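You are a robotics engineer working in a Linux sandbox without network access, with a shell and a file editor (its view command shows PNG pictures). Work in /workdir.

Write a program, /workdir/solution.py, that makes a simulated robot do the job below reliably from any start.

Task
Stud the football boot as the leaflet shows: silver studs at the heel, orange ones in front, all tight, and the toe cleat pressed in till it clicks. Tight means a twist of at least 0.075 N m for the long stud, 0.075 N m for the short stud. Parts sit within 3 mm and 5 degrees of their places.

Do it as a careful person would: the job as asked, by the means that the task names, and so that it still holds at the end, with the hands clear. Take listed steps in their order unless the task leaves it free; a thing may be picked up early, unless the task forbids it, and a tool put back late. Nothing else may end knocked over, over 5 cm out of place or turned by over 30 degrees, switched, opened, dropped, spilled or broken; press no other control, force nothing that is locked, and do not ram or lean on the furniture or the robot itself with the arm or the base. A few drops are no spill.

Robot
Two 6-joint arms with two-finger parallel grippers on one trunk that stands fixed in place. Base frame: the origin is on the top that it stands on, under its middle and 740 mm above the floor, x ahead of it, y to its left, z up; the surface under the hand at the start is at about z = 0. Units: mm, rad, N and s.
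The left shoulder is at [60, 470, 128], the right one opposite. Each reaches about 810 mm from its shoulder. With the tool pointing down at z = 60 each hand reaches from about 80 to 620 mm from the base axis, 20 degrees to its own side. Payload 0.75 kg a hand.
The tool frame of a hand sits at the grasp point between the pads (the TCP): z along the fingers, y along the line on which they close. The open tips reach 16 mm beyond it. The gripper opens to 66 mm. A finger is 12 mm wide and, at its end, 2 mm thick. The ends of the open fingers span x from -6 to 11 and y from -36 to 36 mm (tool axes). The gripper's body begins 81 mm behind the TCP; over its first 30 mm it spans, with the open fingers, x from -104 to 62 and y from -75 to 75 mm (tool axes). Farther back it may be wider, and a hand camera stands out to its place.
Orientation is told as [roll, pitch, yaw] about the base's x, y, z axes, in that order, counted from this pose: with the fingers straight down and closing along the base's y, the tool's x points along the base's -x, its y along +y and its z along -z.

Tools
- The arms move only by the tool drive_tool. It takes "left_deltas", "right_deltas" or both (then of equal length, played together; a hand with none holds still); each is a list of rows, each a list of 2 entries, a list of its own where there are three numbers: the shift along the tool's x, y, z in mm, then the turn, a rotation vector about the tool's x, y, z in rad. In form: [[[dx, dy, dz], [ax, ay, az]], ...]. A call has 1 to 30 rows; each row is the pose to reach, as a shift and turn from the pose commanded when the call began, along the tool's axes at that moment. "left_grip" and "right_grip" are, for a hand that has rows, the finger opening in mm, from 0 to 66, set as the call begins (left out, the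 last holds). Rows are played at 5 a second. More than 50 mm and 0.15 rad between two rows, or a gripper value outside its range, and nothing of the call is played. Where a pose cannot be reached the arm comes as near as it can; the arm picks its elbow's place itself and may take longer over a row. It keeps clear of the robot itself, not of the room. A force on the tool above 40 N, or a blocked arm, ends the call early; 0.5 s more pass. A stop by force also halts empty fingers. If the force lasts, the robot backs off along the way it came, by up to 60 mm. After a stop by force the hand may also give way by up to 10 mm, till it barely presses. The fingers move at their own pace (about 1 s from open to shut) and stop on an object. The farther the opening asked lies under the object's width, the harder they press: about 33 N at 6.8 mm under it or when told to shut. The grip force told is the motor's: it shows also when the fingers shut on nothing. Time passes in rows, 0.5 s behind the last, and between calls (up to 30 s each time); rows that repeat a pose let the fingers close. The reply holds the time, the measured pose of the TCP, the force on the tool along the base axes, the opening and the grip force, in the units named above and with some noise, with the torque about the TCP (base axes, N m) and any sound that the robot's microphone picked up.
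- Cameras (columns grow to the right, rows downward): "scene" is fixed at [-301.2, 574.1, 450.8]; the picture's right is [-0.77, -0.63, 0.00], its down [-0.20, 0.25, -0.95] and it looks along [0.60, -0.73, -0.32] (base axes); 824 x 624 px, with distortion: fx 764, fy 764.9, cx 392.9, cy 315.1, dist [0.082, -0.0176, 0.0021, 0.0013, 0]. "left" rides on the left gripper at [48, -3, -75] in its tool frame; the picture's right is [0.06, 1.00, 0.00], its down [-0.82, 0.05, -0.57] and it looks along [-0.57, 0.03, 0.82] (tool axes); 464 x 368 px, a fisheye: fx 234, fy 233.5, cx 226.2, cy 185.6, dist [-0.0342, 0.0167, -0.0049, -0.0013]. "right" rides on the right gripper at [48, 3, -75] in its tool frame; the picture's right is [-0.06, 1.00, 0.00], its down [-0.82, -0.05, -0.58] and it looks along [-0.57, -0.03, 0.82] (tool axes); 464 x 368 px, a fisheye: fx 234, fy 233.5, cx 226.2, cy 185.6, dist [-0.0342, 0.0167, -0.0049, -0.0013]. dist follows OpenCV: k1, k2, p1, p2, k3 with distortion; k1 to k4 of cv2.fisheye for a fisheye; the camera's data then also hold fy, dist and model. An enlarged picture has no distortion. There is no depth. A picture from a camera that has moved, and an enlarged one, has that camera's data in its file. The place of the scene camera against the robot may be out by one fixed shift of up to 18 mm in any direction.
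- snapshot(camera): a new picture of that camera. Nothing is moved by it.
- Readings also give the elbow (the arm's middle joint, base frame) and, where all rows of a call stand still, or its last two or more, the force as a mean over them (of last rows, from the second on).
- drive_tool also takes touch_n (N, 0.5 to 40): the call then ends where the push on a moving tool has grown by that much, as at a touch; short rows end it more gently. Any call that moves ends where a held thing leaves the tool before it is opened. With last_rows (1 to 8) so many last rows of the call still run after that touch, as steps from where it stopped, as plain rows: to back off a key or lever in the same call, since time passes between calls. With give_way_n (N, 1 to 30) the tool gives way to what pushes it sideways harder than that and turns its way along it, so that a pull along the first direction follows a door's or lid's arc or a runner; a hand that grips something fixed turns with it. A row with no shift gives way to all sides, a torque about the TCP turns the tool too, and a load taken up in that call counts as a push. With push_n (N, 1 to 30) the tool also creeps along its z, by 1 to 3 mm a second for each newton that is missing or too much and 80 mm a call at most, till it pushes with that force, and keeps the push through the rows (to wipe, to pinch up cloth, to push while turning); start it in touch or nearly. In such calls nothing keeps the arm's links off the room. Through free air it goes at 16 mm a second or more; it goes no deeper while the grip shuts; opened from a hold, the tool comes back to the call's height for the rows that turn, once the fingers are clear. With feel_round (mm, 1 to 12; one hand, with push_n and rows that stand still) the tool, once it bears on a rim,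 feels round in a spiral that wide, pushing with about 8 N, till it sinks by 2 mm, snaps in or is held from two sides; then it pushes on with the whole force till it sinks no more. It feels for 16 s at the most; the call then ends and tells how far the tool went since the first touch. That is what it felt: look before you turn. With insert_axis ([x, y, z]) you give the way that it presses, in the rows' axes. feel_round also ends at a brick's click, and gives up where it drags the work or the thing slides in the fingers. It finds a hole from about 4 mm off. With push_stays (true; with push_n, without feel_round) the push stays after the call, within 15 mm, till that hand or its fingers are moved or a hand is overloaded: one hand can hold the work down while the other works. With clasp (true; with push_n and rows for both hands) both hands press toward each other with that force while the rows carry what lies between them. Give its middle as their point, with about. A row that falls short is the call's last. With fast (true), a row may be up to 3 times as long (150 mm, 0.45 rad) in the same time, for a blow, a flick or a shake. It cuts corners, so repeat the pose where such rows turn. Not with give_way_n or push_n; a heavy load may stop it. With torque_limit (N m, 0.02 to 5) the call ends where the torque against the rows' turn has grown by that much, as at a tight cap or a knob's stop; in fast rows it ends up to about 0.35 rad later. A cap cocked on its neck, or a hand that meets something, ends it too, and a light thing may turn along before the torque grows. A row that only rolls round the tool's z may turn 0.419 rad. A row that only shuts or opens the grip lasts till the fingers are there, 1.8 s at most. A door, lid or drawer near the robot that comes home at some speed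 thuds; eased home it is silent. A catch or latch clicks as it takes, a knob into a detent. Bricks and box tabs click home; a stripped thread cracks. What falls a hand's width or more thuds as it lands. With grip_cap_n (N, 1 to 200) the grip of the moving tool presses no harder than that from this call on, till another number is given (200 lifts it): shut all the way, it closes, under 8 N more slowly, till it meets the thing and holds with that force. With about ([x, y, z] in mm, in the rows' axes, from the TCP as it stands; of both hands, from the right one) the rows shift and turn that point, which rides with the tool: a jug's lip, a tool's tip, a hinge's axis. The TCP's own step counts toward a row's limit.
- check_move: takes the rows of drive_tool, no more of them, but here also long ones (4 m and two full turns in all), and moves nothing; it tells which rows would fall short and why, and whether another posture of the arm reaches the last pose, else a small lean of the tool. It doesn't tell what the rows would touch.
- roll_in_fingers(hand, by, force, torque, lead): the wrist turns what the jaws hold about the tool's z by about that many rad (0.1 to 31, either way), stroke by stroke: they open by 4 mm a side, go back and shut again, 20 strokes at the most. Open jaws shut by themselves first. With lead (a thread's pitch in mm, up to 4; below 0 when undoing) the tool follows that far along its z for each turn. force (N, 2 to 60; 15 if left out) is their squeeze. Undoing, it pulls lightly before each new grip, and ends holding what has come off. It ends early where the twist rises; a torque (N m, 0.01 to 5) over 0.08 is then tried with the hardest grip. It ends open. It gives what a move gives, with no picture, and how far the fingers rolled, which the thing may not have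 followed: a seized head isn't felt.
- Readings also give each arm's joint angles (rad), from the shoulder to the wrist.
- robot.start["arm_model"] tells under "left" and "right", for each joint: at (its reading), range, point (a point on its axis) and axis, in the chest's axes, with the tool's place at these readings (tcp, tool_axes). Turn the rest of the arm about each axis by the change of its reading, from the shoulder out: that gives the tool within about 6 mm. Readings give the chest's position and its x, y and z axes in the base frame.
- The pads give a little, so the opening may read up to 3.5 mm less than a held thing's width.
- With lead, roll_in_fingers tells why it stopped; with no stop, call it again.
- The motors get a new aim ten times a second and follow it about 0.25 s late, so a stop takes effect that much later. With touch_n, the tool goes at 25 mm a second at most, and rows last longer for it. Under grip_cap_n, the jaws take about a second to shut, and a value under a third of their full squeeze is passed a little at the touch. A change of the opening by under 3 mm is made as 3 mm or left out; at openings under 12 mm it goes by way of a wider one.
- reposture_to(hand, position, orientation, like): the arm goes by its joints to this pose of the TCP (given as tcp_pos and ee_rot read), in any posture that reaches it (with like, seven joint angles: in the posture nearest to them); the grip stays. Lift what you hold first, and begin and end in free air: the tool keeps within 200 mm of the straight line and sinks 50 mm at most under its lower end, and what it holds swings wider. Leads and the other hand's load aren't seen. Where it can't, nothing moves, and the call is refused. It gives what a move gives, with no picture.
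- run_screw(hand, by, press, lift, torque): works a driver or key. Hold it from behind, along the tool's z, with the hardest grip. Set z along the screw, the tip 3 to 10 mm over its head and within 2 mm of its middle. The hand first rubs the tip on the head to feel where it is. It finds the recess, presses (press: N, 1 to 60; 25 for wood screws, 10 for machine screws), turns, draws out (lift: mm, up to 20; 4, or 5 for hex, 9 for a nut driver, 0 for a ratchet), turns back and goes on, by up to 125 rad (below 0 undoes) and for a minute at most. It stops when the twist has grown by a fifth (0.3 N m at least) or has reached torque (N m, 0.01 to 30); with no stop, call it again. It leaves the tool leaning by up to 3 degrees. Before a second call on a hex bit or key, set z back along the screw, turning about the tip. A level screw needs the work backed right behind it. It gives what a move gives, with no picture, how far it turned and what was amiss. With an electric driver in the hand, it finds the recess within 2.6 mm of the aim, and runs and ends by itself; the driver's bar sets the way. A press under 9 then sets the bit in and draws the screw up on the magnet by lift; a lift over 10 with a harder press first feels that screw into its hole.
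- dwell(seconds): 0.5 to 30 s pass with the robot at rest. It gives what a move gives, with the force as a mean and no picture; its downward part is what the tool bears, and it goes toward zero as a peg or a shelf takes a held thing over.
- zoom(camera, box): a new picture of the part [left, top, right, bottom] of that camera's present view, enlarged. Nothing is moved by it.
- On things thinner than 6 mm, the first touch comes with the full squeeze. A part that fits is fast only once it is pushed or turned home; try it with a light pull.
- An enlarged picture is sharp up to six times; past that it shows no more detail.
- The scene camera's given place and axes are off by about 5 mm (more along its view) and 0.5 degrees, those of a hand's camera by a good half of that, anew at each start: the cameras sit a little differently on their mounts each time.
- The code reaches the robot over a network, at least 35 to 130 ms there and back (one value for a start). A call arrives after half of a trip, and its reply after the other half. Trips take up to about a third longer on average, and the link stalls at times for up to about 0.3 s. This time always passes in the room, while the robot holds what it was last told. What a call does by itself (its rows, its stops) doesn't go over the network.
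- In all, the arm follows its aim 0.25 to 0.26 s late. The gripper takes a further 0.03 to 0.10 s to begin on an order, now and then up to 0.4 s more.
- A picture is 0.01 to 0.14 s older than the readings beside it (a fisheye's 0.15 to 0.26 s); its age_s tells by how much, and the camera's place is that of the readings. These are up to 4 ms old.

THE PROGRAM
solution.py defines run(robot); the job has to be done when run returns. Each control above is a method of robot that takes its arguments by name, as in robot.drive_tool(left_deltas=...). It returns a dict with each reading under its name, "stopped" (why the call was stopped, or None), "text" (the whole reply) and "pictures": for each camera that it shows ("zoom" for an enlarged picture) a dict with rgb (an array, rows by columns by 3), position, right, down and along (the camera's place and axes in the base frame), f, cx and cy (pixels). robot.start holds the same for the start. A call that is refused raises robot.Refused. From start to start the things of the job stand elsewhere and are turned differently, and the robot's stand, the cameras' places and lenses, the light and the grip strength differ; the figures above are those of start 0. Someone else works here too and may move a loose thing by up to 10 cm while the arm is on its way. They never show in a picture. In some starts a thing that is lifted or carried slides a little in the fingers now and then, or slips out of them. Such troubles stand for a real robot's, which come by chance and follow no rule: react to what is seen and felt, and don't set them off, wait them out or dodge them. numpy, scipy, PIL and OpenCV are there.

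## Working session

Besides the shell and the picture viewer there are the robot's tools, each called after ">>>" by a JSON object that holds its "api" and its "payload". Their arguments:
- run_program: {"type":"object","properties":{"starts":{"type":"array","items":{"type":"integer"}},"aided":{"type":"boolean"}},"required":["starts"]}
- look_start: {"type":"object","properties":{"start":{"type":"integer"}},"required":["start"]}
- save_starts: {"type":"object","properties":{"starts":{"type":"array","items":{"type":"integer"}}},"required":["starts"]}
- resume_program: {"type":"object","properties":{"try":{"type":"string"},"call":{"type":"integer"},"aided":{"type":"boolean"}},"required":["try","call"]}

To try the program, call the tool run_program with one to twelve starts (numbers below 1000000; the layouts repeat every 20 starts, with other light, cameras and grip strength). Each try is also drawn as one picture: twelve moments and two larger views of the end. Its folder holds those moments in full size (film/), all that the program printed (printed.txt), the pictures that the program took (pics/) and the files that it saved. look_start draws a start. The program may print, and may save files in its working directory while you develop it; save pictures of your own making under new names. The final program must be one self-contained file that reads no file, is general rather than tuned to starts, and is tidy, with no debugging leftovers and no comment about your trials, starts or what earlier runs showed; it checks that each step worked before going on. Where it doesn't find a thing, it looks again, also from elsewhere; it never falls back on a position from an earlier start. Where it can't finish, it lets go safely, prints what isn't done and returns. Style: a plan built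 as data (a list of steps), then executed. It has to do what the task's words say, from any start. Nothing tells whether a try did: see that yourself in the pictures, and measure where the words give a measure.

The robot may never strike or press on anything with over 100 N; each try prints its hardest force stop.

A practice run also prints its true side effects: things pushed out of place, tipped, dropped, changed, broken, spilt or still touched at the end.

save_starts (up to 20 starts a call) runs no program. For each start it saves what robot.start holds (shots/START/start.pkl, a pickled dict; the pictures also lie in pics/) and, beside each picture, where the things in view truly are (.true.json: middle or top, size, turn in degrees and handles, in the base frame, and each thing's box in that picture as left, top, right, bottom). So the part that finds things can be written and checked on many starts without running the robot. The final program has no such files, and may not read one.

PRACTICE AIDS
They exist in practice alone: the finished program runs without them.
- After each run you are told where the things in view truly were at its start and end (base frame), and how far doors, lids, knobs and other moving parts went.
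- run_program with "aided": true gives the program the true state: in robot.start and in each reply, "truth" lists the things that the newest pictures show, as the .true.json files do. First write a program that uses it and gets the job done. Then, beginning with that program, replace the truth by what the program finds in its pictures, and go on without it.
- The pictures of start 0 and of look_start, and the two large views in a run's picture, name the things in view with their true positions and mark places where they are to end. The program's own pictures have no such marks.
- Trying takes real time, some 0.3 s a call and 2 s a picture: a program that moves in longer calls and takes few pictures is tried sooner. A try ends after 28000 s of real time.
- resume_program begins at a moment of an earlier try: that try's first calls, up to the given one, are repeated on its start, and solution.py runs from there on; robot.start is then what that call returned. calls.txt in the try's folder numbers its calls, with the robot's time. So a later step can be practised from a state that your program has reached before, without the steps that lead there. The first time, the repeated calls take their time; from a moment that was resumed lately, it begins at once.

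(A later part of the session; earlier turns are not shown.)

View /workdir/pics/m.png

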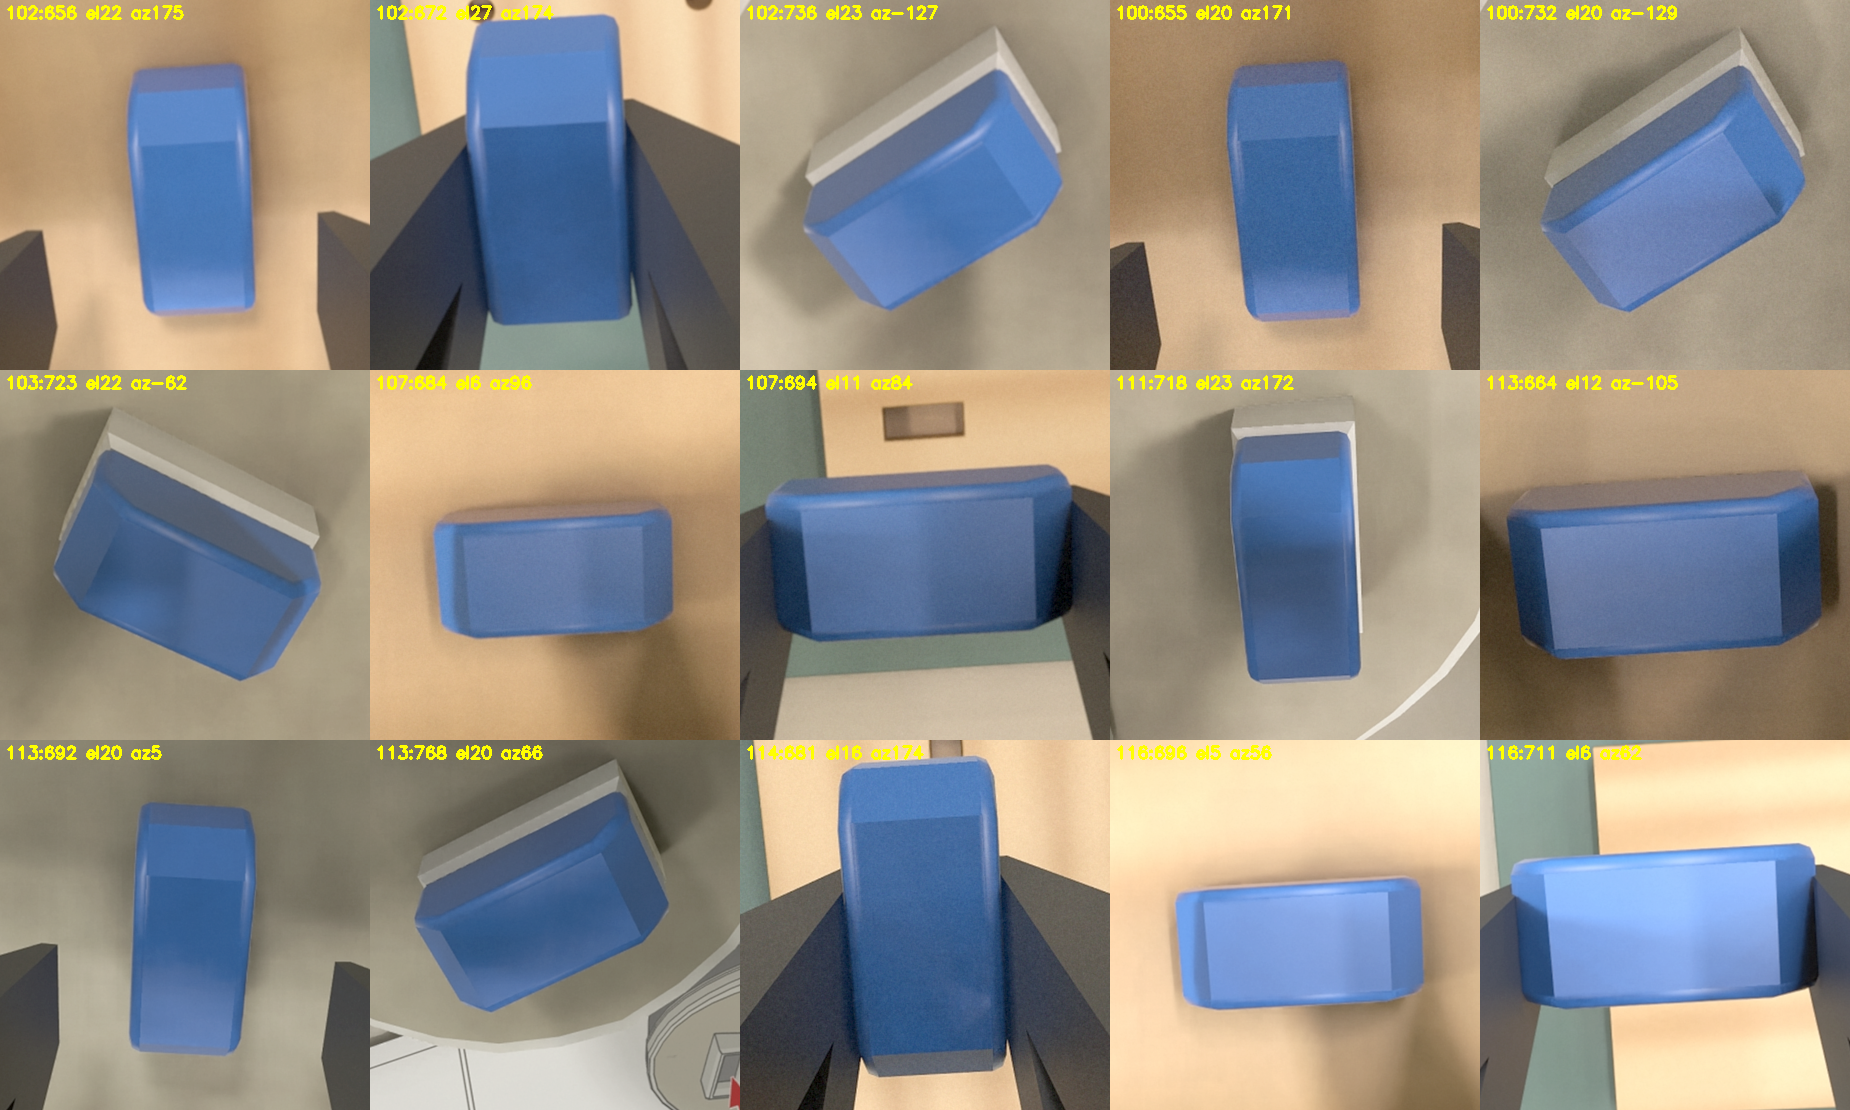

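```bash
cd /workdir && wc -l src/*.py && cat src/1_core.py src/2_things.py
```

```text
  356 src/1_core.py
  193 src/2_things.py
  383 src/3_hands.py
  429 src/4_job.py
 1361 total
from contextlib import suppress
from copy import copy
from itertools import combinations, permutations
from typing import NamedTuple

import cv2
import numpy as np
from scipy.linalg import block_diag
from scipy.spatial import ConvexHull
from scipy.spatial.transform import Rotation

# ----------------------------------------------------------------- geometry

DOWN = np.diag([-1.0, 1.0, -1.0, 1.0])


def shift(x=0.0, y=0.0, z=0.0):
    T = np.eye(4)
    T[:3, 3] = x, y, z
    return T


def turn(x=0.0, y=0.0, z=0.0):
    T = np.eye(4)
    T[:3, :3] = cv2.Rodrigues(np.array([x, y, z], float))[0]
    return T


def pose_of(step):
    return shift(*step[:3]) @ turn(*step[3:])


def step_of(T):
    return np.r_[T[:3, 3], Rotation.from_matrix(T[:3, :3]).as_rotvec()]


def inverse(T):
    return np.linalg.inv(T)


def apply(T, points):
    return np.asarray(points, float) @ T[:3, :3].T + T[:3, 3]


def frame(axes, origin):
    u, _, vt = np.linalg.svd(np.array(axes, float).T)
    T = shift(*origin)
    T[:3, :3] = u @ vt
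    return T


def unit(v):
    return v / np.linalg.norm(v, axis=-1, keepdims=True)


def wrap(angle, period=2 * np.pi):
    return (angle + period / 2) % period - period / 2


def heading(T):
    return np.arctan2(T[1, 0], T[0, 0])


def up(height, pose):
    return shift(0, 0, height) @ pose


def upright(pose):
    return shift(*pose[:3, 3]) @ turn(0, 0, heading(pose))


def circle(radius, z, count=36):
    a = np.arange(count) * 2 * np.pi / count
    return np.c_[radius * np.cos(a), radius * np.sin(a), np.full(count, z)]


def rectangle(half_x, half_y, z):
    return np.array([[half_x, half_y, z], [-half_x, half_y, z], [-half_x, -half_y, z], [half_x, -half_y, z]], float)


def spread_of(*sigmas):
    return np.diag(np.square(sigmas))


def eye_of(T):
    return inverse(T)[:3, 3]


class Solid:
    """A convex body."""

    def __init__(self, *points):
        hull = ConvexHull(np.vstack(points))
        self.points = hull.points[hull.vertices]
        self.planes = np.unique(hull.equations.round(5), axis=0)

    def moved(self, T):
        solid = copy(self)
        solid.points, solid.planes = apply(T, self.points), self.planes @ inverse(T)
        return solid

    def heights(self, points):
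        return points @ self.planes[:, :3].T + self.planes[:, 3]

    def distance(self, points):
        return self.heights(points).max(-1)

    def hides(self, points, eye, margin):
        rate = (eye - points) @ self.planes[:, :3].T + 1e-9
        crossing = (margin - self.heights(points)) / rate
        return np.where(rate < 0, crossing, 0).max(1) < np.where(rate > 0, crossing, 1).min(1)

    def outline(self, eye):
        along = unit(unit(self.points - eye).mean(0))
        right = unit(np.cross(along, [0.31, 0.93, 0.2]))
        seen = (self.points - eye) @ np.array([right, np.cross(along, right), along]).T
        return self.points[ConvexHull(seen[:, :2] / np.maximum(seen[:, 2:], 1e-3)).vertices[::-1]]


class Edges:
    """Points on a model's edges, each with its tangent and the colour change expected across it.

    Seen from the camera the inside lies to the left of the tangent. A colour of zero accepts any change.
    """

    def __init__(self, points=(), tangents=(), colours=(), tags=()):
        self.points, self.tangents, self.colours = (np.reshape(a, (-1, 3)) for a in (points, tangents, colours))
        self.tags = np.array(tags, int)

    @staticmethod
    def along(corners, colour=(0, 0, 0), spacing=1.0, tag=0, closed=True):
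        corners = np.asarray(corners, float)
        path = np.vstack([corners, corners[:1]]) if closed else corners
        sides = np.diff(path, axis=0)
        ends = np.r_[0, np.cumsum(np.linalg.norm(sides, axis=1))]
        count = max(1, int(round(ends[-1] / spacing)))
        at = (np.arange(count) + 0.5) * ends[-1] / count
        i = np.searchsorted(ends, at) - 1
        tangents = unit(sides[i])
        return Edges(path[i] + tangents * (at - ends[i])[:, None], tangents, [colour] * count, [tag] * count)

    def __add__(self, other):
        return Edges(*(np.concatenate([getattr(self, k), getattr(other, k)])
                       for k in ("points", "tangents", "colours", "tags")))

    def __len__(self):
        return len(self.tags)

    def only(self, keep):
        return Edges(self.points[keep], self.tangents[keep], self.colours[keep], self.tags[keep])

    def moved(self, T):
        return Edges(apply(T, self.points), self.tangents @ T[:3, :3].T, self.colours, self.tags)

    def unhidden(self, solids, eye, margin):
        keep = np.ones(len(self), bool)
        for solid in solids:
            keep &= ~solid.hides(self.points, eye, margin)
        return self.only(keep)


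# ----------------------------------------------------------------- pictures

class Picture:
    def __init__(self, data):
        self.rgb = np.asarray(data["rgb"], np.float32)
        self.focal = np.array([data["f"], data.get("fy", data["f"])], float)
        self.centre = np.array([data["cx"], data["cy"]], float)
        self.fisheye = np.array(data["dist"], float) if data.get("model") == "fisheye" else None
        self.read_pose = frame([data["right"], data["down"], data["along"]], data["position"])

    def pixels(self, points):
        xy, z = points[..., :2], points[..., 2:]
        if self.fisheye is None:
            return xy / np.maximum(z, 1e-3) * self.focal + self.centre
        r = np.linalg.norm(xy, axis=-1, keepdims=True) + 1e-9
        angle = np.minimum(np.arctan2(r, z), 1.4)
        return xy / r * angle * np.polyval([*self.fisheye[::-1], 1], angle ** 2) * self.focal + self.centre

    def inside(self, uv, border=3):
        size = np.array(self.rgb.shape[1::-1])
        ok = ((uv >= border) & (uv <= size - 1 - border)).all(-1)
        if self.fisheye is not None:
            ok &= np.linalg.norm(uv - self.centre, axis=-1) < 0.49 * size[0] - border
        return ok

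    def sample(self, uv):
        uv = uv.astype(np.float32)
        return cv2.remap(self.rgb, uv[..., 0], uv[..., 1], cv2.INTER_LINEAR)

    def top_view(self, T, centre, half, pitch):
        """The picture laid out on the level plane through centre, and the place of each of its cells."""
        steps = np.arange(-half, half + pitch / 2, pitch)
        grid = np.stack(np.broadcast_arrays(steps[None, :], steps[:, None], 0.0), -1) + centre
        uv = self.pixels(apply(T, grid))
        return self.sample(uv) * self.inside(uv)[..., None], grid

    def in_view(self, edges, T):
        return edges.only(self.inside(self.pixels(apply(T, edges.points))))

    def project(self, edges, T):
        uv = self.pixels(apply(T, edges.points))
        tangent = unit(self.pixels(apply(T, edges.points + 0.1 * edges.tangents)) - uv + 1e-12)
        return uv, tangent, np.c_[-tangent[:, 1], tangent[:, 0]]

    def search(self, edges, T, spread, stride):
        """Try the steps that the prior allows, stride px apart, for the few that lay the edges best on the picture."""
        edges = self.in_view(edges, T)
        if len(edges) < 6:
            return [np.zeros(6)]
        edges = edges.only(slice(None, None, len(edges) // 200 + 1))
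        uv, _, normals = self.project(edges, T)
        root = np.linalg.cholesky(spread + 1e-12 * np.eye(6))
        moves = np.array([self.pixels(apply(T @ pose_of(0.01 * step), edges.points)) - uv for step in root.T]) * 100
        modes, sizes, _ = np.linalg.svd(moves.reshape(6, -1) / np.sqrt(len(uv)), full_matrices=False)
        counts = np.minimum(3 * sizes[:4] / stride, (28, 28, 6, 2)).astype(int)
        cells = np.stack(np.meshgrid(*[np.arange(-n, n + 1) for n in counts]), -1).reshape(-1, 4)
        tries = (cells * stride / sizes[:4] @ modes[:, :4].T).astype(np.float32)
        cells, tries = (a[np.linalg.norm(tries, axis=1) < 3.5] for a in (cells, tries))
        sharp = cv2.GaussianBlur(self.rgb, (0, 0), 0.7 * stride) - cv2.GaussianBlur(self.rgb, (0, 0), 2 * stride)
        slopes = np.stack([np.gradient(sharp, axis=1), np.gradient(sharp, axis=0)], -1) * 3 * stride
        score = -0.004 * len(uv) * (tries ** 2).sum(1)
        for place, normal, colour, move in zip(uv, normals, edges.colours, moves.transpose(1, 0, 2)):
            u, v = np.clip(np.rint(place + tries @ move).astype(int), 0, np.array(sharp.shape[1::-1]) - 1).T
            change = slopes[v, u] @ normal
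            response = change @ colour if colour.any() else np.sqrt((change ** 2).mean(1))
            score += np.tanh(np.maximum(response, -3) / 15)
        steps = []
        while len(steps) < 3 and np.isfinite(score).any():
            steps.append(root @ tries[score.argmax()])
            score[np.linalg.norm(cells - cells[score.argmax()], axis=1) < 2.5] = -np.inf
        return steps

    def trace(self, edges, T, reach):
        """Search across each model edge for the picture's edge: its place, normal and strength."""
        uv, tangent, normal = self.project(edges, T)
        offsets = np.arange(-reach - 3, reach + 3.01, 0.5)
        line = uv[:, None] + normal[:, None] * offsets[None, :, None]
        profile = sum(self.sample(line + k * tangent[:, None]) for k in (-1, 0, 1)) / 3
        slope = 2 * np.gradient(cv2.GaussianBlur(profile, (9, 1), 1.6), axis=1)
        response = np.where(edges.colours.any(1)[:, None], np.einsum("nsc,nc->ns", slope, edges.colours),
                            np.sqrt((slope ** 2).mean(2)))
        peak = (response >= np.roll(response, 1, 1)) & (response > np.roll(response, -1, 1)) & (response > 0)
        merit = np.where(peak & (np.abs(offsets) <= reach), response * np.exp(-(offsets / reach) ** 2), 0)
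        best, rows = np.clip(merit.argmax(1), 1, len(offsets) - 2), np.arange(len(uv))
        a, b, c = (response[rows, best + k] for k in (-1, 0, 1))
        found = offsets[best] + 0.5 * np.clip(0.5 * (a - c) / np.minimum(a - 2 * b + c, -1e-6), -0.5, 0.5)
        strength = np.where((merit.max(1) > 0) & self.inside(uv), b, 0)
        return uv + normal * found[:, None], normal, strength

    def settle(self, points, found, normal, trust, T, spread, step, tolerances, tags=None, bloom=0.7):
        """The step of the pose T that brings model points onto lines of the picture, its covariance, the misses.

        Light and blur move an edge, so all lines of one tag may lie off by a common amount (about bloom px).
        """
        groups = np.zeros((len(points), 0)) if tags is None else tags[:, None] == np.unique(tags)
        prior = block_diag(np.linalg.inv(spread), np.eye(groups.shape[1]) * 10 / bloom ** 2)
        x = np.r_[step, np.zeros(groups.shape[1])]

        def misses(s):
            return ((self.pixels(apply(T @ pose_of(s), points)) - found) * normal).sum(1) + groups @ x[6:]
        for tolerance in tolerances:
            miss = misses(x[:6])
            J = np.column_stack([(misses(x[:6] + d) - miss) / d.sum() for d in np.diag([1e-2] * 3 + [1e-4] * 3)]
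                                + [groups])
            weight = trust / (1 + (miss / tolerance) ** 2) ** 2
            information = prior + J.T @ (J * weight[:, None])
            x = x - np.linalg.solve(information, prior @ x + J.T @ (weight * miss))
        return x[:6], np.linalg.inv(information)[:6, :6], misses(x[:6])

    def fit(self, model, T, spread, reaches, step=np.zeros(6), noise=1.0, bloom=0.7):
        """Fit the pose T @ pose_of(step) to the edges that model(pose) lists; spread is the step's prior."""
        result = Fit(step, spread, Edges(), np.zeros(0, bool))
        for reach in reaches:
            pose = T @ pose_of(result.step)
            edges = self.in_view(model(pose), pose)
            if len(edges) < 6:
                return Fit(step, spread, Edges(), np.zeros(0, bool))
            found, normal, strength = self.trace(edges, pose, reach)
            trust = np.clip(strength / 4 - 0.25, 0, 1) / noise ** 2
            *solution, miss = self.settle(edges.points, found, normal, trust, T, spread, result.step,
                                          reach * np.array([1.5, 0.7, 0.4]), edges.tags, bloom)
            result = Fit(*solution, edges, (np.abs(miss) < noise) & (strength > 2))
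        return result

    def match(self, model, T, spread, bloom=0.7):
        """Search widely, fit each find and keep the best."""
        stride, reaches, noise = (3.5, (7, 4, 3), 1.5) if self.fisheye is None else (1.5, (4, 2.5, 2), 0.8)
        fits = [self.fit(model, T, spread, reaches, step, noise, bloom)
                for step in self.search(model(T), T, spread, stride)]
        return max(fits, key=lambda fit: fit.share() - 0.004 * fit.step @ np.linalg.solve(spread, fit.step))


class Fit(NamedTuple):
    step: np.ndarray
    spread: np.ndarray
    edges: Edges
    met: np.ndarray

    def share(self, tag=None):
        """The part of the edges in view (of one tag) that the picture shows where the model has them."""
        chosen = self.met if tag is None else self.met[self.edges.tags == tag]
        return chosen.sum() / max(len(chosen), 12)


# ----------------------------------------------------------------- arms

JOINTS = [0, 1, 3, 4, 5, 6]


class Kinematics:
    """An arm's joints, from the shoulder out. The last one counts as the tool turns about its z."""

    def __init__(self, start, side):
        model = start["arm_model"][side]
        chest = frame(start["chest axes"], start["chest position"])
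        self.home = chest @ frame(model["tool_axes"], model["tcp"])
        self.points = apply(chest, model["point"])[JOINTS]
        axes = unit(np.array(model["axis"])[JOINTS] @ chest[:3, :3].T)
        self.sense = np.r_[np.ones(5), np.sign(axes[5] @ self.home[:3, 2])]
        self.axes = axes * self.sense[:, None]
        self.zero = np.array(model["at"])[JOINTS] * self.sense
        self.limits = np.sort(np.array(model["range"])[JOINTS] * self.sense[:, None])

    def chain(self, q):
        """The tool's pose and each joint's point and axis."""
        T, points, axes = np.eye(4), [], []
        for point, axis, angle in zip(self.points, self.axes, q - self.zero):
            points.append(apply(T, point))
            axes.append(T[:3, :3] @ axis)
            link = turn(*(axis * angle))
            link[:3, 3] = point - link[:3, :3] @ point
            T = T @ link
        return T @ self.home, np.array(points), np.array(axes)

    def forward(self, q):
        return self.chain(q)[0]

    def twists(self, q, T):
        """How the hand moves for each joint, as steps in the frame T."""
        _, points, axes = self.chain(q)
        R = T[:3, :3]
        return np.vstack([(np.cross(axes, T[:3, 3] - points) @ R).T, (axes @ R).T])

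    def solve(self, goal, seed):
        """Joint angles near the seed that reach the goal, or None."""
        q = np.array(seed, float)
        for _ in range(40):
            T = self.forward(q)
            error = step_of(inverse(T) @ goal)
            if np.abs(error[:3]).max() < 1e-3 and np.abs(error[3:]).max() < 1e-5:
                return q
            dq = np.linalg.lstsq(self.twists(q, T), error, rcond=None)[0]
            q += dq * min(1.0, 0.5 / np.abs(dq).max())
            q[2] = max(q[2], 0.05)
        return None


# ----------------------------------------------------------------- things

UNKNOWN, KNOWN, LOST = "not located", "located", "not found"
LOOSE, STANDING, FAST, CHECKED = "not put in", "not fastened", "fastened but not checked", "done"


class Setback(Exception):
    """A check failed; the step has to be taken up again."""


class Stopped(Setback):
    """Something kept the hand from getting to its goal."""


class Shape:
    """A stud or the cleat. Its frame lies under the middle of its head, z up; the shank reaches below."""

    def __init__(self, solids, shank, grips, turns, colour=(0, 0, 0), creases=()):
        self.solids, self.shank, self.colour, self.creases = solids, shank, colour, creases
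        self.grips, self.turns = grips, turns
        self.depth = -shank.points[:, 2].min()

    def edges(self, eye, spacing=0.6, tag=0):
        edges = sum((Edges.along(solid.outline(eye), self.colour, spacing, tag) for solid in self.solids), Edges())
        edges = edges.only(np.array([~solid.hides(edges.points, 2 * edges.points - eye, -0.1)
                                     for solid in self.solids]).all(0))
        for corners in self.creases:
            edges += Edges.along(corners, spacing=spacing, tag=tag + 1, closed=len(corners) > 2)
        return edges.unhidden(self.solids, eye, -0.1)


def hexagon(z):
    return circle(9.27, z, 6)


HEX_GRIPS = {16.0: np.arange(6) * np.pi / 3}
ANY_TURN = np.arange(24) * np.pi / 12
THREAD = Solid(circle(2.5, 0, 8), circle(2.5, -7, 8))
COLLAR = Solid(hexagon(0), hexagon(8.9))
LONG_STUD = Shape([COLLAR, Solid(circle(7.6, 8.9), circle(6.45, 15.65), [[0, 0, 17]])], THREAD, HEX_GRIPS, ANY_TURN,
                  creases=[hexagon(8.9), circle(7.6, 8.95), circle(6.45, 15.65), *np.stack([hexagon(0), hexagon(8.9)], 1)])
SHORT_STUD = Shape([COLLAR, Solid(circle(7.6, 8.9), circle(5.8, 11), circle(3.6, 12), [[0, 0, 12.6]])], THREAD, HEX_GRIPS,
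                   ANY_TURN, colour=(-0.7, 1, 0), creases=[hexagon(8.9)])
CLEAT = Shape([Solid(rectangle(11.35, 4.75, 0), rectangle(12.4, 5.8, 1.1), rectangle(12.4, 5.8, 9.1),
                     rectangle(8.6, 5.8, 14), rectangle(8.6, 4.75, 15))],
              Solid(rectangle(9, 3.5, 0), rectangle(9, 3.5, -5)),
              {11.7: (0, np.pi), 24.9: (-np.pi / 2, np.pi / 2)}, (0, np.pi), colour=(0.7, 0, -0.7))

# Places on the boot: x toward the toe, z = 0 on top of the sockets.
SOCKETS = np.array([[-96.7, 20.9, 0], [-96.7, -21.1, 0], [21.85, 30.55, 0], [21.85, -31.45, 0],
                    [71.3, 27.4, 0], [71.3, -34.6, 0]])
SLOT = shift(111.1, -6.6, -2.9) @ turn(0, 0, np.pi / 2)
SOLE = -8.2
THREAD_START = 5.0
BOOT_HEIGHT = 163.0


class Boot:
    CONES = [Solid(circle(9, 0) + place, circle(13.2, SOLE) + place) for place in SOCKETS]
    HEEL = [[-137, 12], [-125, 30], [-100, 39], [-10, 42], [-10, -39], [-100, -41], [-125, -30], [-137, -12]]
    FRONT = [[-20, 41], [35, 50], [65, 49], [100, 37], [125, 20], [138, -6], [125, -32], [100, -47], [65, -54],
             [20, -49], [-20, -38]]
    BODY = [Solid(*[np.c_[half, np.full(len(half), z)] for z in (SOLE, -BOOT_HEIGHT)]) for half in (HEEL, FRONT)]
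    SOLIDS = BODY + CONES + [Solid(rectangle(130, 60, 20 - BOOT_HEIGHT), rectangle(130, 60, -BOOT_HEIGHT))]
    name, bloom = "boot", 1.5

    def __init__(self):
        self.pose, self.state = shift(260, 0, BOOT_HEIGHT), UNKNOWN

    def focus(self, side):
        return self.pose[:3, 3]

    def edges(self, eye):
        edges = Edges.along(apply(SLOT, rectangle(11.7, 5.7, 0)), (-0.6, -0.6, -0.6), 1.5, tag=2)
        edges += Edges.along(apply(SLOT, rectangle(10.65, 4.65, 0)), (0.6, 0.6, 0.6), 1.5, tag=3)
        for place, cone in zip(SOCKETS, self.CONES):
            spacing = np.linalg.norm(eye - place) / 110
            edges += Edges.along(circle(5.1, 0) + place, (0, 0, 1), spacing)
            edges += Edges.along(cone.outline(eye), (0.7, 0, -1), 1.5 * spacing, tag=1)
        return edges.unhidden(self.CONES, eye, -0.1)

    @staticmethod
    def marks(picture, T):
        """Places on the sole's level that look like an empty socket or an orange stud."""
        view, grid = picture.top_view(T, np.zeros(3), 330, 1.0)
        dy, dx = np.mgrid[-9:10, -9:10]
        radius, angle = np.hypot(dx, dy), np.arctan2(dy, dx)

        def mean(image, mask):
            return cv2.filter2D(image, -1, (mask / mask.sum()).astype(np.float32))
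        blue = view[..., 2]
        core = mean(blue, radius < 3.5)
        rim = np.min([mean(blue, (radius > 5.6) & (radius < 7.8) & (np.cos(angle - a) > 0.87))
                      for a in np.arange(8) * np.pi / 4], 0)
        score = np.maximum((rim - core) / (rim + core + 30), cv2.GaussianBlur(orange(view).astype(np.float32), (0, 0), 6))
        peaks = (score == cv2.dilate(score, np.ones((15, 15)))) & (score > 0.33)
        return grid[peaks][np.argsort(-score[peaks])[:12]]

    def guesses(self, picture, T):
        """Where the boot may be: lists of points on it and of the points on the old level that they appear at."""
        marks = self.marks(picture, T)
        seen, model = marks[:, 0] + 1j * marks[:, 1], SOCKETS[:, 0] + 1j * SOCKETS[:, 1]
        found = {}
        for s0, s1 in permutations(seen, 2):
            for m0, m1 in combinations(model, 2):
                factor = (s1 - s0) / (m1 - m0)
                apart = np.abs((factor * (model - m0) + s0)[:, None] - seen)
                near = apart.min(1) < 8
                if 0.82 < abs(factor) < 1.2 and near.sum() >= 3:
                    key = tuple(np.flatnonzero(near)), tuple(apart.argmin(1)[near])
                    found[key] = (1 - (apart.min(1)[near] / 9) ** 2).sum()
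        return [(SOCKETS[list(i)], marks[list(j)]) for i, j in sorted(found, key=found.get, reverse=True)[:4]]


BLOCK_TOP = 20.0
BLOCKS = {"left": (np.array([0.0, 215.0, 0.0]), 60.0, 25.0), "right": (np.array([-10.0, -232.5, 0.0]), 80.0, 47.5)}


class Kit:
    """The mat with its two wooden blocks."""

    SOLIDS = [Solid(rectangle(x, y, 0) + middle, rectangle(x, y, BLOCK_TOP) + middle) for middle, x, y in BLOCKS.values()]
    SOLIDS.append(Solid(rectangle(120, 300, 0), rectangle(120, 300, 6)))
    name, bloom = "kit board", 0.7

    def __init__(self):
        self.pose, self.state = shift(270, 0, 0), UNKNOWN

    def focus(self, side):
        return apply(self.pose, BLOCKS[side][0] + [0, 0, BLOCK_TOP])

    def edges(self, eye):
        middle, half_x, half_y = BLOCKS["left" if eye[1] > 0 else "right"]
        mat = Edges.along(rectangle(120, 300, 6), (1, 0, 0), 8.0, tag=1)
        turned_away = np.cross(mat.tangents, eye - mat.points)[:, 2] > 0
        return (Edges.along(rectangle(half_x, half_y, BLOCK_TOP) + middle, (-1, 0, 0), 3.0)
                + mat.only(turned_away & (np.linalg.norm(mat.points - middle, axis=1) < 200)))

    def guesses(self, picture, T):
        middle, half_x, half_y = BLOCKS["left" if eye_of(T)[1] > 0 else "right"]
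        view, grid = picture.top_view(T, middle + [0, 0, BLOCK_TOP], 300, 2.0)
        warmth = np.clip((view[..., 0] - view[..., 1]) / (view.sum(2) + 60) / 0.06, -1, 1)
        dy, dx = np.mgrid[-52:53, -52:53] * 2.0
        best = (0.0,)
        for angle in np.radians(np.arange(-40, 41, 4)):
            along, across = dx * np.cos(angle) + dy * np.sin(angle), dy * np.cos(angle) - dx * np.sin(angle)
            out = np.maximum(np.abs(along) - half_x, np.abs(across) - half_y)
            wood, mat = (out < 0) & (out > -14), (out > 0) & (out < 14)
            score = cv2.filter2D(warmth, -1, (wood / wood.sum() - mat / mat.sum()).astype(np.float32) / 2,
                                 borderType=cv2.BORDER_CONSTANT)
            best = max(best, (score.max(), angle, score.argmax()))
        if best[0] < 0.45:
            return []
        corners = rectangle(half_x, half_y, 0)
        return [(corners + middle + [0, 0, BLOCK_TOP],
                 apply(turn(0, 0, best[1]), corners) + grid.reshape(-1, 3)[best[2]])]


def orange(rgb):
    return rgb[..., 0] > 1.8 * rgb[..., 1] + 15


class Place:
    """A hole or spot on the boot or the kit, and how far above it a part's head comes to rest."""

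    def __init__(self, thing, local, rest=0.0):
        self.thing, self.local, self.rest = thing, local, rest

    @property
    def pose(self):
        return self.thing.pose @ self.local


class Part:
    """A loose part, the thing or hand that holds it, and the seats on the boot that it is meant for."""

    def __init__(self, name, shape, hole, seats):
        self.name, self.shape, self.hole, self.seats = name, shape, hole, seats
        self.holder, self.local = hole.thing, hole.local
        self.state, self.seat, self.stopover, self.width = LOOSE, None, None, None

    @property
    def pose(self):
        return self.holder.pose @ self.local

    def solids(self):
        return [solid.moved(self.pose) for solid in self.shape.solids]

    def lose(self, how):
        self.holder, self.local, self.state = self.hole.thing, self.hole.local, UNKNOWN
        return Setback(f"the {self.name} {how}")
```

```bash
cd /workdir && cat src/3_hands.py
```

```text
# ----------------------------------------------------------------- hands

TIP = np.array([0.0, 0.0, 16.0])
FINGERTIP = np.array([[12.2, 12.9, -9], [7.3, 1.55, 16], [7.3, -0.1, 16], [-2.7, -0.1, 16], [-11.8, 2.4, -9]])
PAD_MIDDLE = 2.3
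STILL = [[0.0, 0.0, 0.0], [0.0, 0.0, 0.0]]
WRIST = np.array([0.0, 0.0, -200.0])
REACH = 597.0

FINGER = ((16, (-2.7, 7.3), (0, 1.6)), (-9, (-11.8, 12.2), (1.5, 13)), (-45, (-27, 27), (2, 22)), (-67, (-21, 21), (3, 22)))
KNUCKLE = ((-46, (0, 28), (8, 22)), (-80, (0, 28), (2, 24)))
RAIL = Solid(rectangle(22, 60, -67), rectangle(22, 60, -80))


def finger_solids(gap):
    """What hides things from the hand's camera. A section is its z and its spans in x and, from the pad, in y."""
    return [RAIL] + [Solid([[x, side * (gap / 2 + y), z] for z, xs, ys in sections for x in xs for y in ys])
                     for side in (1, -1) for sections in (FINGER, KNUCKLE)]


def finger_edges(gap):
    """The outline of both fingertips as the hand's camera sees it."""
    edges = Edges()
    for side in (1, -1):
        corners = ((FINGERTIP + [0, gap / 2, 0]) * [1, side, 1])[::side]
        for a, b in zip(corners, corners[1:]):
            trim = 0.3 * unit(b - a)
            edges += Edges.along([a + trim, b - trim], (0.6, 0.6, 0.6), 0.4 if a[2] == b[2] else 2.0, closed=False)
    return edges


def box_points(*spans):
    axes = [np.linspace(low, high, int((high - low) / 14) + 2) for low, high in spans]
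    return np.stack(np.meshgrid(*axes), -1).reshape(-1, 3)


HAND_BODY = np.vstack([box_points((-12, 12), (-30, 30), (-25, -9)), box_points((-27, 27), (-42, 42), (-67, -45)),
                       box_points((-31, 31), (-75, 75), (-111, -67)), box_points((30, 62), (-12, 12), (-111, -71)),
                       box_points((-118, -40), (-22, 22), (-145, -95)), box_points((-40, 40), (-40, 40), (-230, -111))])


class Hand:
    def __init__(self, robot, side):
        self.robot, self.side = robot, side
        self.arm = Kinematics(robot.start, side)
        self.shoulder = self.arm.points[1]
        self.bias, self.sag, self.friction = np.zeros(12), np.zeros(6), np.ones(6)
        self.clicks = 0
        self.note(robot.start)
        self.last_seen = self.q
        self.aim, self.aim_exact = self.arm.forward(self.q), False
        self.lens = Picture(robot.start["pictures"][side])
        self.mount = inverse(self.aim) @ self.lens.read_pose
        self.name, self.state = side + " hand", UNKNOWN

    def note(self, reply):
        read = shift(*reply[self.side + "_tcp_pos"])
        read[:3, :3] = Rotation.from_euler("xyz", reply[self.side + "_ee_rot"]).as_matrix()
        joints = np.array(reply[self.side + "_joint angles"])[JOINTS] * self.arm.sense
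        q = self.arm.solve(read @ DOWN, joints)
        self.q = q if q is not None and np.abs(q - joints).max() < 0.02 else joints
        self.gap = reply[self.side + "_finger_gap"]
        self.reply = reply

    @property
    def offset(self):
        return self.bias[:6] + self.bias[6:]

    @property
    def pose(self):
        return self.arm.forward(self.q + self.offset)

    def joints_for(self, pose, seed):
        q = self.arm.solve(pose, seed + self.offset)
        return None if q is None else q - self.offset

    def stretch(self, pose):
        return np.linalg.norm(apply(pose, WRIST) - self.shoulder)

    def posture(self, pose, margin=0.12):
        """Joint readings for a pose in the arm's usual posture, or None where it is out of range."""
        if self.stretch(pose) > REACH + 4:
            return None
        toward, home = apply(pose, WRIST) - self.shoulder, self.arm.home[:3, 3] - self.shoulder
        seed = self.arm.zero.copy()
        seed[0] += wrap(np.arctan2(toward[1], toward[0]) - np.arctan2(home[1], home[0])) * self.arm.axes[0, 2]
        seed[1:5] = 0.2, 1.3, 0.0, 1.6
        T, _, axes = self.arm.chain(seed)
        seed[5] += Rotation.from_matrix(pose[:3, :3] @ T[:3, :3].T).as_rotvec() @ axes[5]
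        q = self.joints_for(pose, seed)
        if q is None:
            return None
        q[5] = wrap(q[5])
        within = (q > self.arm.limits[:, 0] + margin) & (q < self.arm.limits[:, 1] - margin)
        return q if within.all() and q[4] > 0.35 and q[2] > 0.35 else None

    def drawn_in(self, pose):
        """The pose, shifted level toward the shoulder as far as the arm's length demands."""
        arm = apply(pose, WRIST) - self.shoulder
        over = np.linalg.norm(arm[:2]) - np.sqrt(max(REACH ** 2 - arm[2] ** 2, 0))
        return shift(*-unit(arm[:2]) * max(over, 0)) @ pose

    def send(self, rows, grip=None, **options):
        """One call of the drive. The rows count from the commanded pose, which is kept track of."""
        options[self.side + "_deltas"] = rows
        if grip is not None:
            options[self.side + "_grip"] = float(grip)
        self.note(self.robot.drive_tool(**options))
        self.clicks += any(sound in str(self.reply.get("heard")) for sound in ("snap", "click"))
        self.aim = self.aim @ pose_of(np.ravel(rows[-1]))
        if self.reply["stopped"] or "push_n" in options:
            self.aim, self.aim_exact = self.arm.forward(self.q), False
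        return self.reply["stopped"]

    def renew_aim(self):
        """In free air, command the present pose outright, so that later rows count from a pose known exactly."""
        if self.aim_exact:
            return
        aim = self.arm.forward(self.q)
        angles = Rotation.from_matrix((aim @ DOWN)[:3, :3]).as_euler("xyz")
        with suppress(self.robot.Refused):
            self.note(self.robot.reposture_to(hand=self.side, position=aim[:3, 3].tolist(), orientation=angles.tolist(),
                                              like=self.reply[self.side + "_joint angles"]))
            self.aim, self.aim_exact = aim, True

    def grip(self, opening, rows=2):
        self.send([STILL] * rows, opening)

    def drive(self, aims, **options):
        """Play joint aims as rows, in as many calls as they need."""
        poses = [self.aim]
        for q in aims:
            start = poses[-1]
            step = step_of(inverse(start) @ self.arm.forward(q))
            parts = int(max(np.linalg.norm(step[:3]) / 48, np.linalg.norm(step[3:]) / 0.145)) + 1
            poses += [start @ pose_of(step * (k + 1) / parts) for k in range(parts)]
        for first in range(1, len(poses), 30):
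            steps = [step_of(inverse(self.aim) @ pose) for pose in poses[first:first + 30]]
            stopped = self.send([step.reshape(2, 3).tolist() for step in steps], **options)
            if stopped:
                raise Stopped(stopped)

    def play(self, q):
        """How far each joint stays behind its aim; the shoulder's friction grows with the load."""
        arm = apply(self.arm.forward(q), WRIST) - self.shoulder
        return self.friction * [2.0, max(0.045 * np.linalg.norm(arm[:2]), 13), 8.0, 3.0, 4.5, 2.5] * 1e-3

    def follow(self, path, free=True, **options):
        """Go along joint readings. The aims allow for each joint's sag and play, which free moves teach."""
        aims, start, last, sense = [], self.q, self.q, np.zeros(6)
        for q in path:
            moving = np.abs(q - last) > 6e-4
            sense, last = np.where(moving, np.sign(q - last), sense), np.where(moving, q, last)
            aims.append(q - self.sag + sense * self.play(q))
        self.drive(aims + [aims[-1]] * (1 + (len(path) > 1)) + [path[-1] - self.sag], **options)
        if not (free and self.aim_exact):
            return
        miss = self.q - path[-1]
        if np.abs(self.q - start).max() > 0.4:
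            self.sag += 0.8 * miss
        else:
            self.sag += 0.35 * miss
            self.friction = np.clip(self.friction * (1 - 0.15 * sense * miss / self.play(self.q)), 0.5, 1.5)

    def line(self, goal, stride=25.0, seed=None):
        path = [self.q if seed is None else seed]
        start = self.arm.forward(path[0] + self.offset)
        step = step_of(inverse(start) @ goal)
        count = int(max(np.linalg.norm(step[:3]) / stride, np.linalg.norm(step[3:]) / 0.1)) + 1
        for k in range(1, count + 1):
            path.append(self.joints_for(start @ pose_of(step * k / count), path[-1]))
            if path[-1] is None or (path[-1] < self.arm.limits[:, 0]).any() or (path[-1] > self.arm.limits[:, 1]).any():
                raise Setback("a pose is out of reach")
        return path[1:]

    def move(self, goal, stride=25.0, **options):
        self.follow(self.line(goal, stride), **options)

    def miss(self, goal):
        return apply(self.pose, TIP) - apply(goal, TIP)

    def trim(self, goal, **options):
        """Make up a small miss of the fingertips with the joints that have little play."""
        tip, joints = self.pose @ shift(*TIP), [0, 2, 4, 5]
        error = step_of(inverse(tip) @ goal @ shift(*TIP))
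        change = np.zeros(6)
        change[joints] = np.linalg.solve(self.arm.twists(self.q + self.offset, tip)[np.ix_([0, 1, 2, 5], joints)],
                                         error[[0, 1, 2, 5]])
        rows = int(np.linalg.norm(error[:3]) / 2.5) + 1
        self.follow([self.q + change * (k + 1) / rows for k in range(rows)], **options)

    def settle(self, goal, within):
        """Move to just above the goal, and correct by the readings till the fingertips are that near."""
        for _ in range(6):
            miss = np.linalg.norm(self.miss(goal) * [1, 1, 0.7])
            error = step_of(inverse(self.pose) @ goal)
            if miss > 6 or np.linalg.norm(error[3:5]) > 0.04:
                self.move(up(2.5, goal), 12.0)
            elif miss > within or abs(error[5]) > 0.04:
                self.trim(goal)
            else:
                break
        if np.linalg.norm(self.miss(goal)) > 4.5:
            raise Stopped(f"the {self.name} does not get to its place")

    def bear_down(self, share, **options):
        """Let the shoulder's aim sink by a share of its play: the hand then follows what draws it down."""
        aim = self.q - self.sag
        aim[1] += share * self.play(self.q)[1]
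        self.drive([aim, aim], **options)

    def roll(self, to, rate=0.41, wait=2, sink=0.0, **options):
        """Turn only the wrist's last joint, after some rows of waiting for the fingers."""
        angle = to - self.q[5] - step_of(inverse(self.arm.forward(self.q)) @ self.aim)[5]
        count = min(int(abs(angle) / rate) + 1, 29 - wait)
        rows = [[[0.0, 0.0, sink * k / count], [0.0, 0.0, angle * k / count]] for k in range(1, count + 1)]
        return self.send([STILL] * wait + rows + rows[-1:], **options)

    def picture(self, around=None, size=45):
        """A picture of the hand's camera, enlarged around a point of the tool frame if one is given."""
        if around is None:
            return Picture(self.robot.snapshot(camera=self.side)["pictures"][self.side])
        centre = self.lens.pixels(apply(inverse(self.mount), around))
        u, v = np.clip(centre, size, np.array(self.lens.rgb.shape[1::-1]) - size).astype(int).tolist()
        box = [u - size, v - size, u + size, v + size]
        return Picture(self.robot.zoom(camera=self.side, box=box)["pictures"]["zoom"])

    def calibrate(self):
        """Find where the camera sits on the hand, from the outline of the open fingertips."""
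        edges = finger_edges(self.gap).moved(shift(*-TIP))
        T = inverse(self.mount) @ shift(*TIP)
        spread = spread_of(3, 3, 3, 0.005, 0.005, 0.005)
        fit = self.picture().match(lambda pose: edges, T, spread, 0.5)
        shares = [fit.share()]
        for side in (1, -1):
            T = T @ pose_of(fit.step)
            picture = self.picture(apply(self.mount @ T, [2, side * self.gap / 2, -8]))
            fit = picture.fit(lambda pose: edges, T, fit.spread + spread * 0.05 * (side > 0), (9, 5, 3), noise=1.5)
            shares.append(fit.share())
        if min(shares) < 0.7:
            return False
        self.mount = shift(*TIP) @ inverse(T @ pose_of(fit.step))
        return True


# ----------------------------------------------------------------- what is where

class World:
    """The parts, and a Kalman filter over each arm's joint offsets (lasting and passing) and the boot's and kit's pose."""

    PASSING = np.array([0.004, 0.008, 0.008, 0.008, 0.008, 0.008])

    def __init__(self, robot):
        self.left, self.right = self.hands = Hand(robot, "left"), Hand(robot, "right")
        self.boot, self.kit = self.things = Boot(), Kit()
        self.states = {self.left: slice(0, 12), self.right: slice(12, 24), self.boot: slice(24, 30), self.kit: slice(30, 36)}
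        arm = [0.015, 0.025, 0.025, 0.04, 0.04, 0.04, *self.PASSING]
        self.spread = spread_of(*arm, *arm, 0, 0, 1.5, 0.02, 0.02, 0, 0, 0, 0.3, 0.002, 0.002, 0)
        self.sockets = [Place(self.boot, shift(*socket), THREAD_START) for socket in SOCKETS]
        self.parts = [Part(name, shape, Place(self.kit, shift(*hole, BLOCK_TOP)), seats) for name, shape, holes, seats in (
            ("silver stud", LONG_STUD, [(-30, 215), (30, 215)], self.sockets[:2]),
            ("orange stud", SHORT_STUD, [(-10, -260), (45, -260), (-10, -205), (45, -205)], self.sockets[2:]),
            ("toe cleat", CLEAT, [(-65, -232.5)], [Place(self.boot, SLOT, 1.0)])) for hole in holes]

    def held(self, hand):
        return next((part for part in self.parts if part.holder is hand), None)

    def loosen(self, thing, shift_mm, turn_rad, tilt=0.1):
        state = self.states[thing]
        tilt *= thing is self.boot
        self.spread[state, state] += spread_of(shift_mm, shift_mm, tilt * min(shift_mm, 10), tilt * min(turn_rad, 0.1),
                                               tilt * min(turn_rad, 0.1), turn_rad)

    def age(self, hand):
        travel = np.abs(hand.q - hand.last_seen) @ [1, 1, 1, 0.5, 0.5, 0.15]
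        keep = np.exp(-travel / 0.8 - 0.01)
        passing = slice(self.states[hand].start + 6, self.states[hand].stop)
        hand.bias[6:] *= keep
        self.spread[passing] *= keep
        self.spread[:, passing] *= keep
        self.spread[passing, passing] += spread_of(*self.PASSING) * (1 - keep ** 2)
        hand.last_seen = hand.q

    def predict(self, hand, thing):
        """The thing's pose before the hand's camera, its covariance, and how it depends on the filter's state."""
        H = np.zeros((6, 36))
        H[:, self.states[thing]] = np.eye(6)
        H[:, self.states[hand]] = np.tile(-hand.arm.twists(hand.q + hand.offset, thing.pose), 2)
        return inverse(hand.pose @ hand.mount) @ thing.pose, H @ self.spread @ H.T, H

    def absorb(self, hand, thing, fit):
        T, S, H = self.predict(hand, thing)
        seen = T @ pose_of(fit.step)
        gain = self.spread @ H.T @ np.linalg.inv(S)
        self.spread = self.spread - gain @ (S - fit.spread) @ gain.T
        for _ in range(3):
            change = gain @ step_of(inverse(self.predict(hand, thing)[0]) @ seen)
            for each in self.hands:
                each.bias += change[self.states[each]]
            for each in self.things:
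                each.pose = each.pose @ pose_of(change[self.states[each]])

    def visible(self, hand, thing):
        """The model of a thing's edges, less those that the fingers or other things hide."""
        to_camera = inverse(hand.pose @ hand.mount)
        near = [solid.moved(inverse(hand.mount)) for solid in finger_solids(hand.gap)]
        near += [solid.moved(to_camera) for part in self.parts if part.holder is hand for solid in part.solids()]
        if thing is self.kit and self.boot.state == KNOWN:
            near += [solid.moved(to_camera @ self.boot.pose) for solid in Boot.BODY]
        own = {part: [solid.moved(part.local) for solid in part.shape.solids + [part.shape.shank]]
               for part in self.parts if part.holder is thing and part.state not in (UNKNOWN, LOST)}

        def model(pose):
            eye = eye_of(pose)
            edges = thing.edges(eye).unhidden(sum(own.values(), []), eye, 1.5)
            for part in own:
                distance = np.linalg.norm(eye - part.local[:3, 3])
                if any(part.shape.colour) and part.state != STANDING and distance < 330:
                    outline = part.shape.edges(apply(inverse(part.local), eye), distance / 90, tag=4).moved(part.local)
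                    edges += outline.unhidden([own[other][0] for other in own if other is not part], eye, 1.5)
            return edges.moved(pose).unhidden(near, np.zeros(3), 0.8).moved(inverse(pose))
        return model

    def track(self, hand, thing, picture, least=0.6):
        """Correct the thing's place and the arm's offsets by a picture; False if it is not where it was."""
        self.age(hand)
        T, S, _ = self.predict(hand, thing)
        fit = picture.match(self.visible(hand, thing), T, S, thing.bloom)
        if fit.share() < least or fit.met.sum() < 15:
            return False
        self.absorb(hand, thing, fit)
        return True

    def find(self, hand, thing, picture):
        """Look for the thing anywhere in a picture."""
        self.age(hand)
        old_pose, old_spread = thing.pose, self.spread.copy()
        old_view = self.predict(hand, thing)[0]
        self.loosen(thing, 40, 0.3)
        best = (35, None)
        for points, seen in thing.guesses(picture, old_view):
            a, b = (p[:, 0] + 1j * p[:, 1] for p in (points, seen))
            angle = np.angle(np.vdot(a - a.mean(), b - b.mean()))
            thing.pose = old_pose @ shift(*seen.mean(0)) @ turn(0, 0, angle) @ shift(*-points.mean(0))
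            T, S, _ = self.predict(hand, thing)
            step, rough, _ = picture.settle(np.repeat(points, 2, 0), np.repeat(picture.pixels(apply(old_view, seen)), 2, 0),
                                            np.tile(np.eye(2), (len(points), 1)), 0.05, T, S, np.zeros(6), (50, 20, 10))
            model = self.visible(hand, thing)
            start = T @ pose_of(step)
            step = step_of(pose_of(step) @ pose_of(picture.search(model(start), start, rough, 1.5)[0]))
            fit = picture.fit(model, T, S, (4, 3, 2.5, 2), step, 0.8, thing.bloom)
            merit = fit.met.sum() - (~fit.met).sum()
            if fit.share() > 0.7 and merit > best[0]:
                best = merit, thing.pose, fit
        if best[1] is None:
            thing.pose, self.spread = old_pose, old_spread
            return False
        thing.pose = best[1]
        self.absorb(hand, thing, best[2])
        thing.state = KNOWN
        return True

    def measure(self, hand, part, picture, spread):
        """Fit a part to an enlarged picture. Gives its pose in its holder's frame, and the share of edges met."""
        fingers = [solid.moved(inverse(hand.mount)) for solid in finger_solids(hand.gap)]

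        def model(pose):
            return part.shape.edges(eye_of(pose)).moved(pose).unhidden(fingers, np.zeros(3), 0.4).moved(inverse(pose))
        fit = picture.match(model, inverse(hand.pose @ hand.mount) @ part.pose, spread, 2.5)
        return part.local @ pose_of(fit.step), fit.share()

    def clearance(self, pose, but=None):
        """How far the hand's body stays from everything else."""
        points = apply(pose, HAND_BODY)
        gaps = [points[:, 2].min() - 6]
        for thing in self.things:
            local = apply(inverse(thing.pose), points)
            gaps += [solid.distance(local).min() for solid in thing.SOLIDS]
        gaps += [solid.distance(points).min() for part in self.parts
                 if part is not but and part.holder not in self.hands for solid in part.solids()]
        return min(gaps)
```

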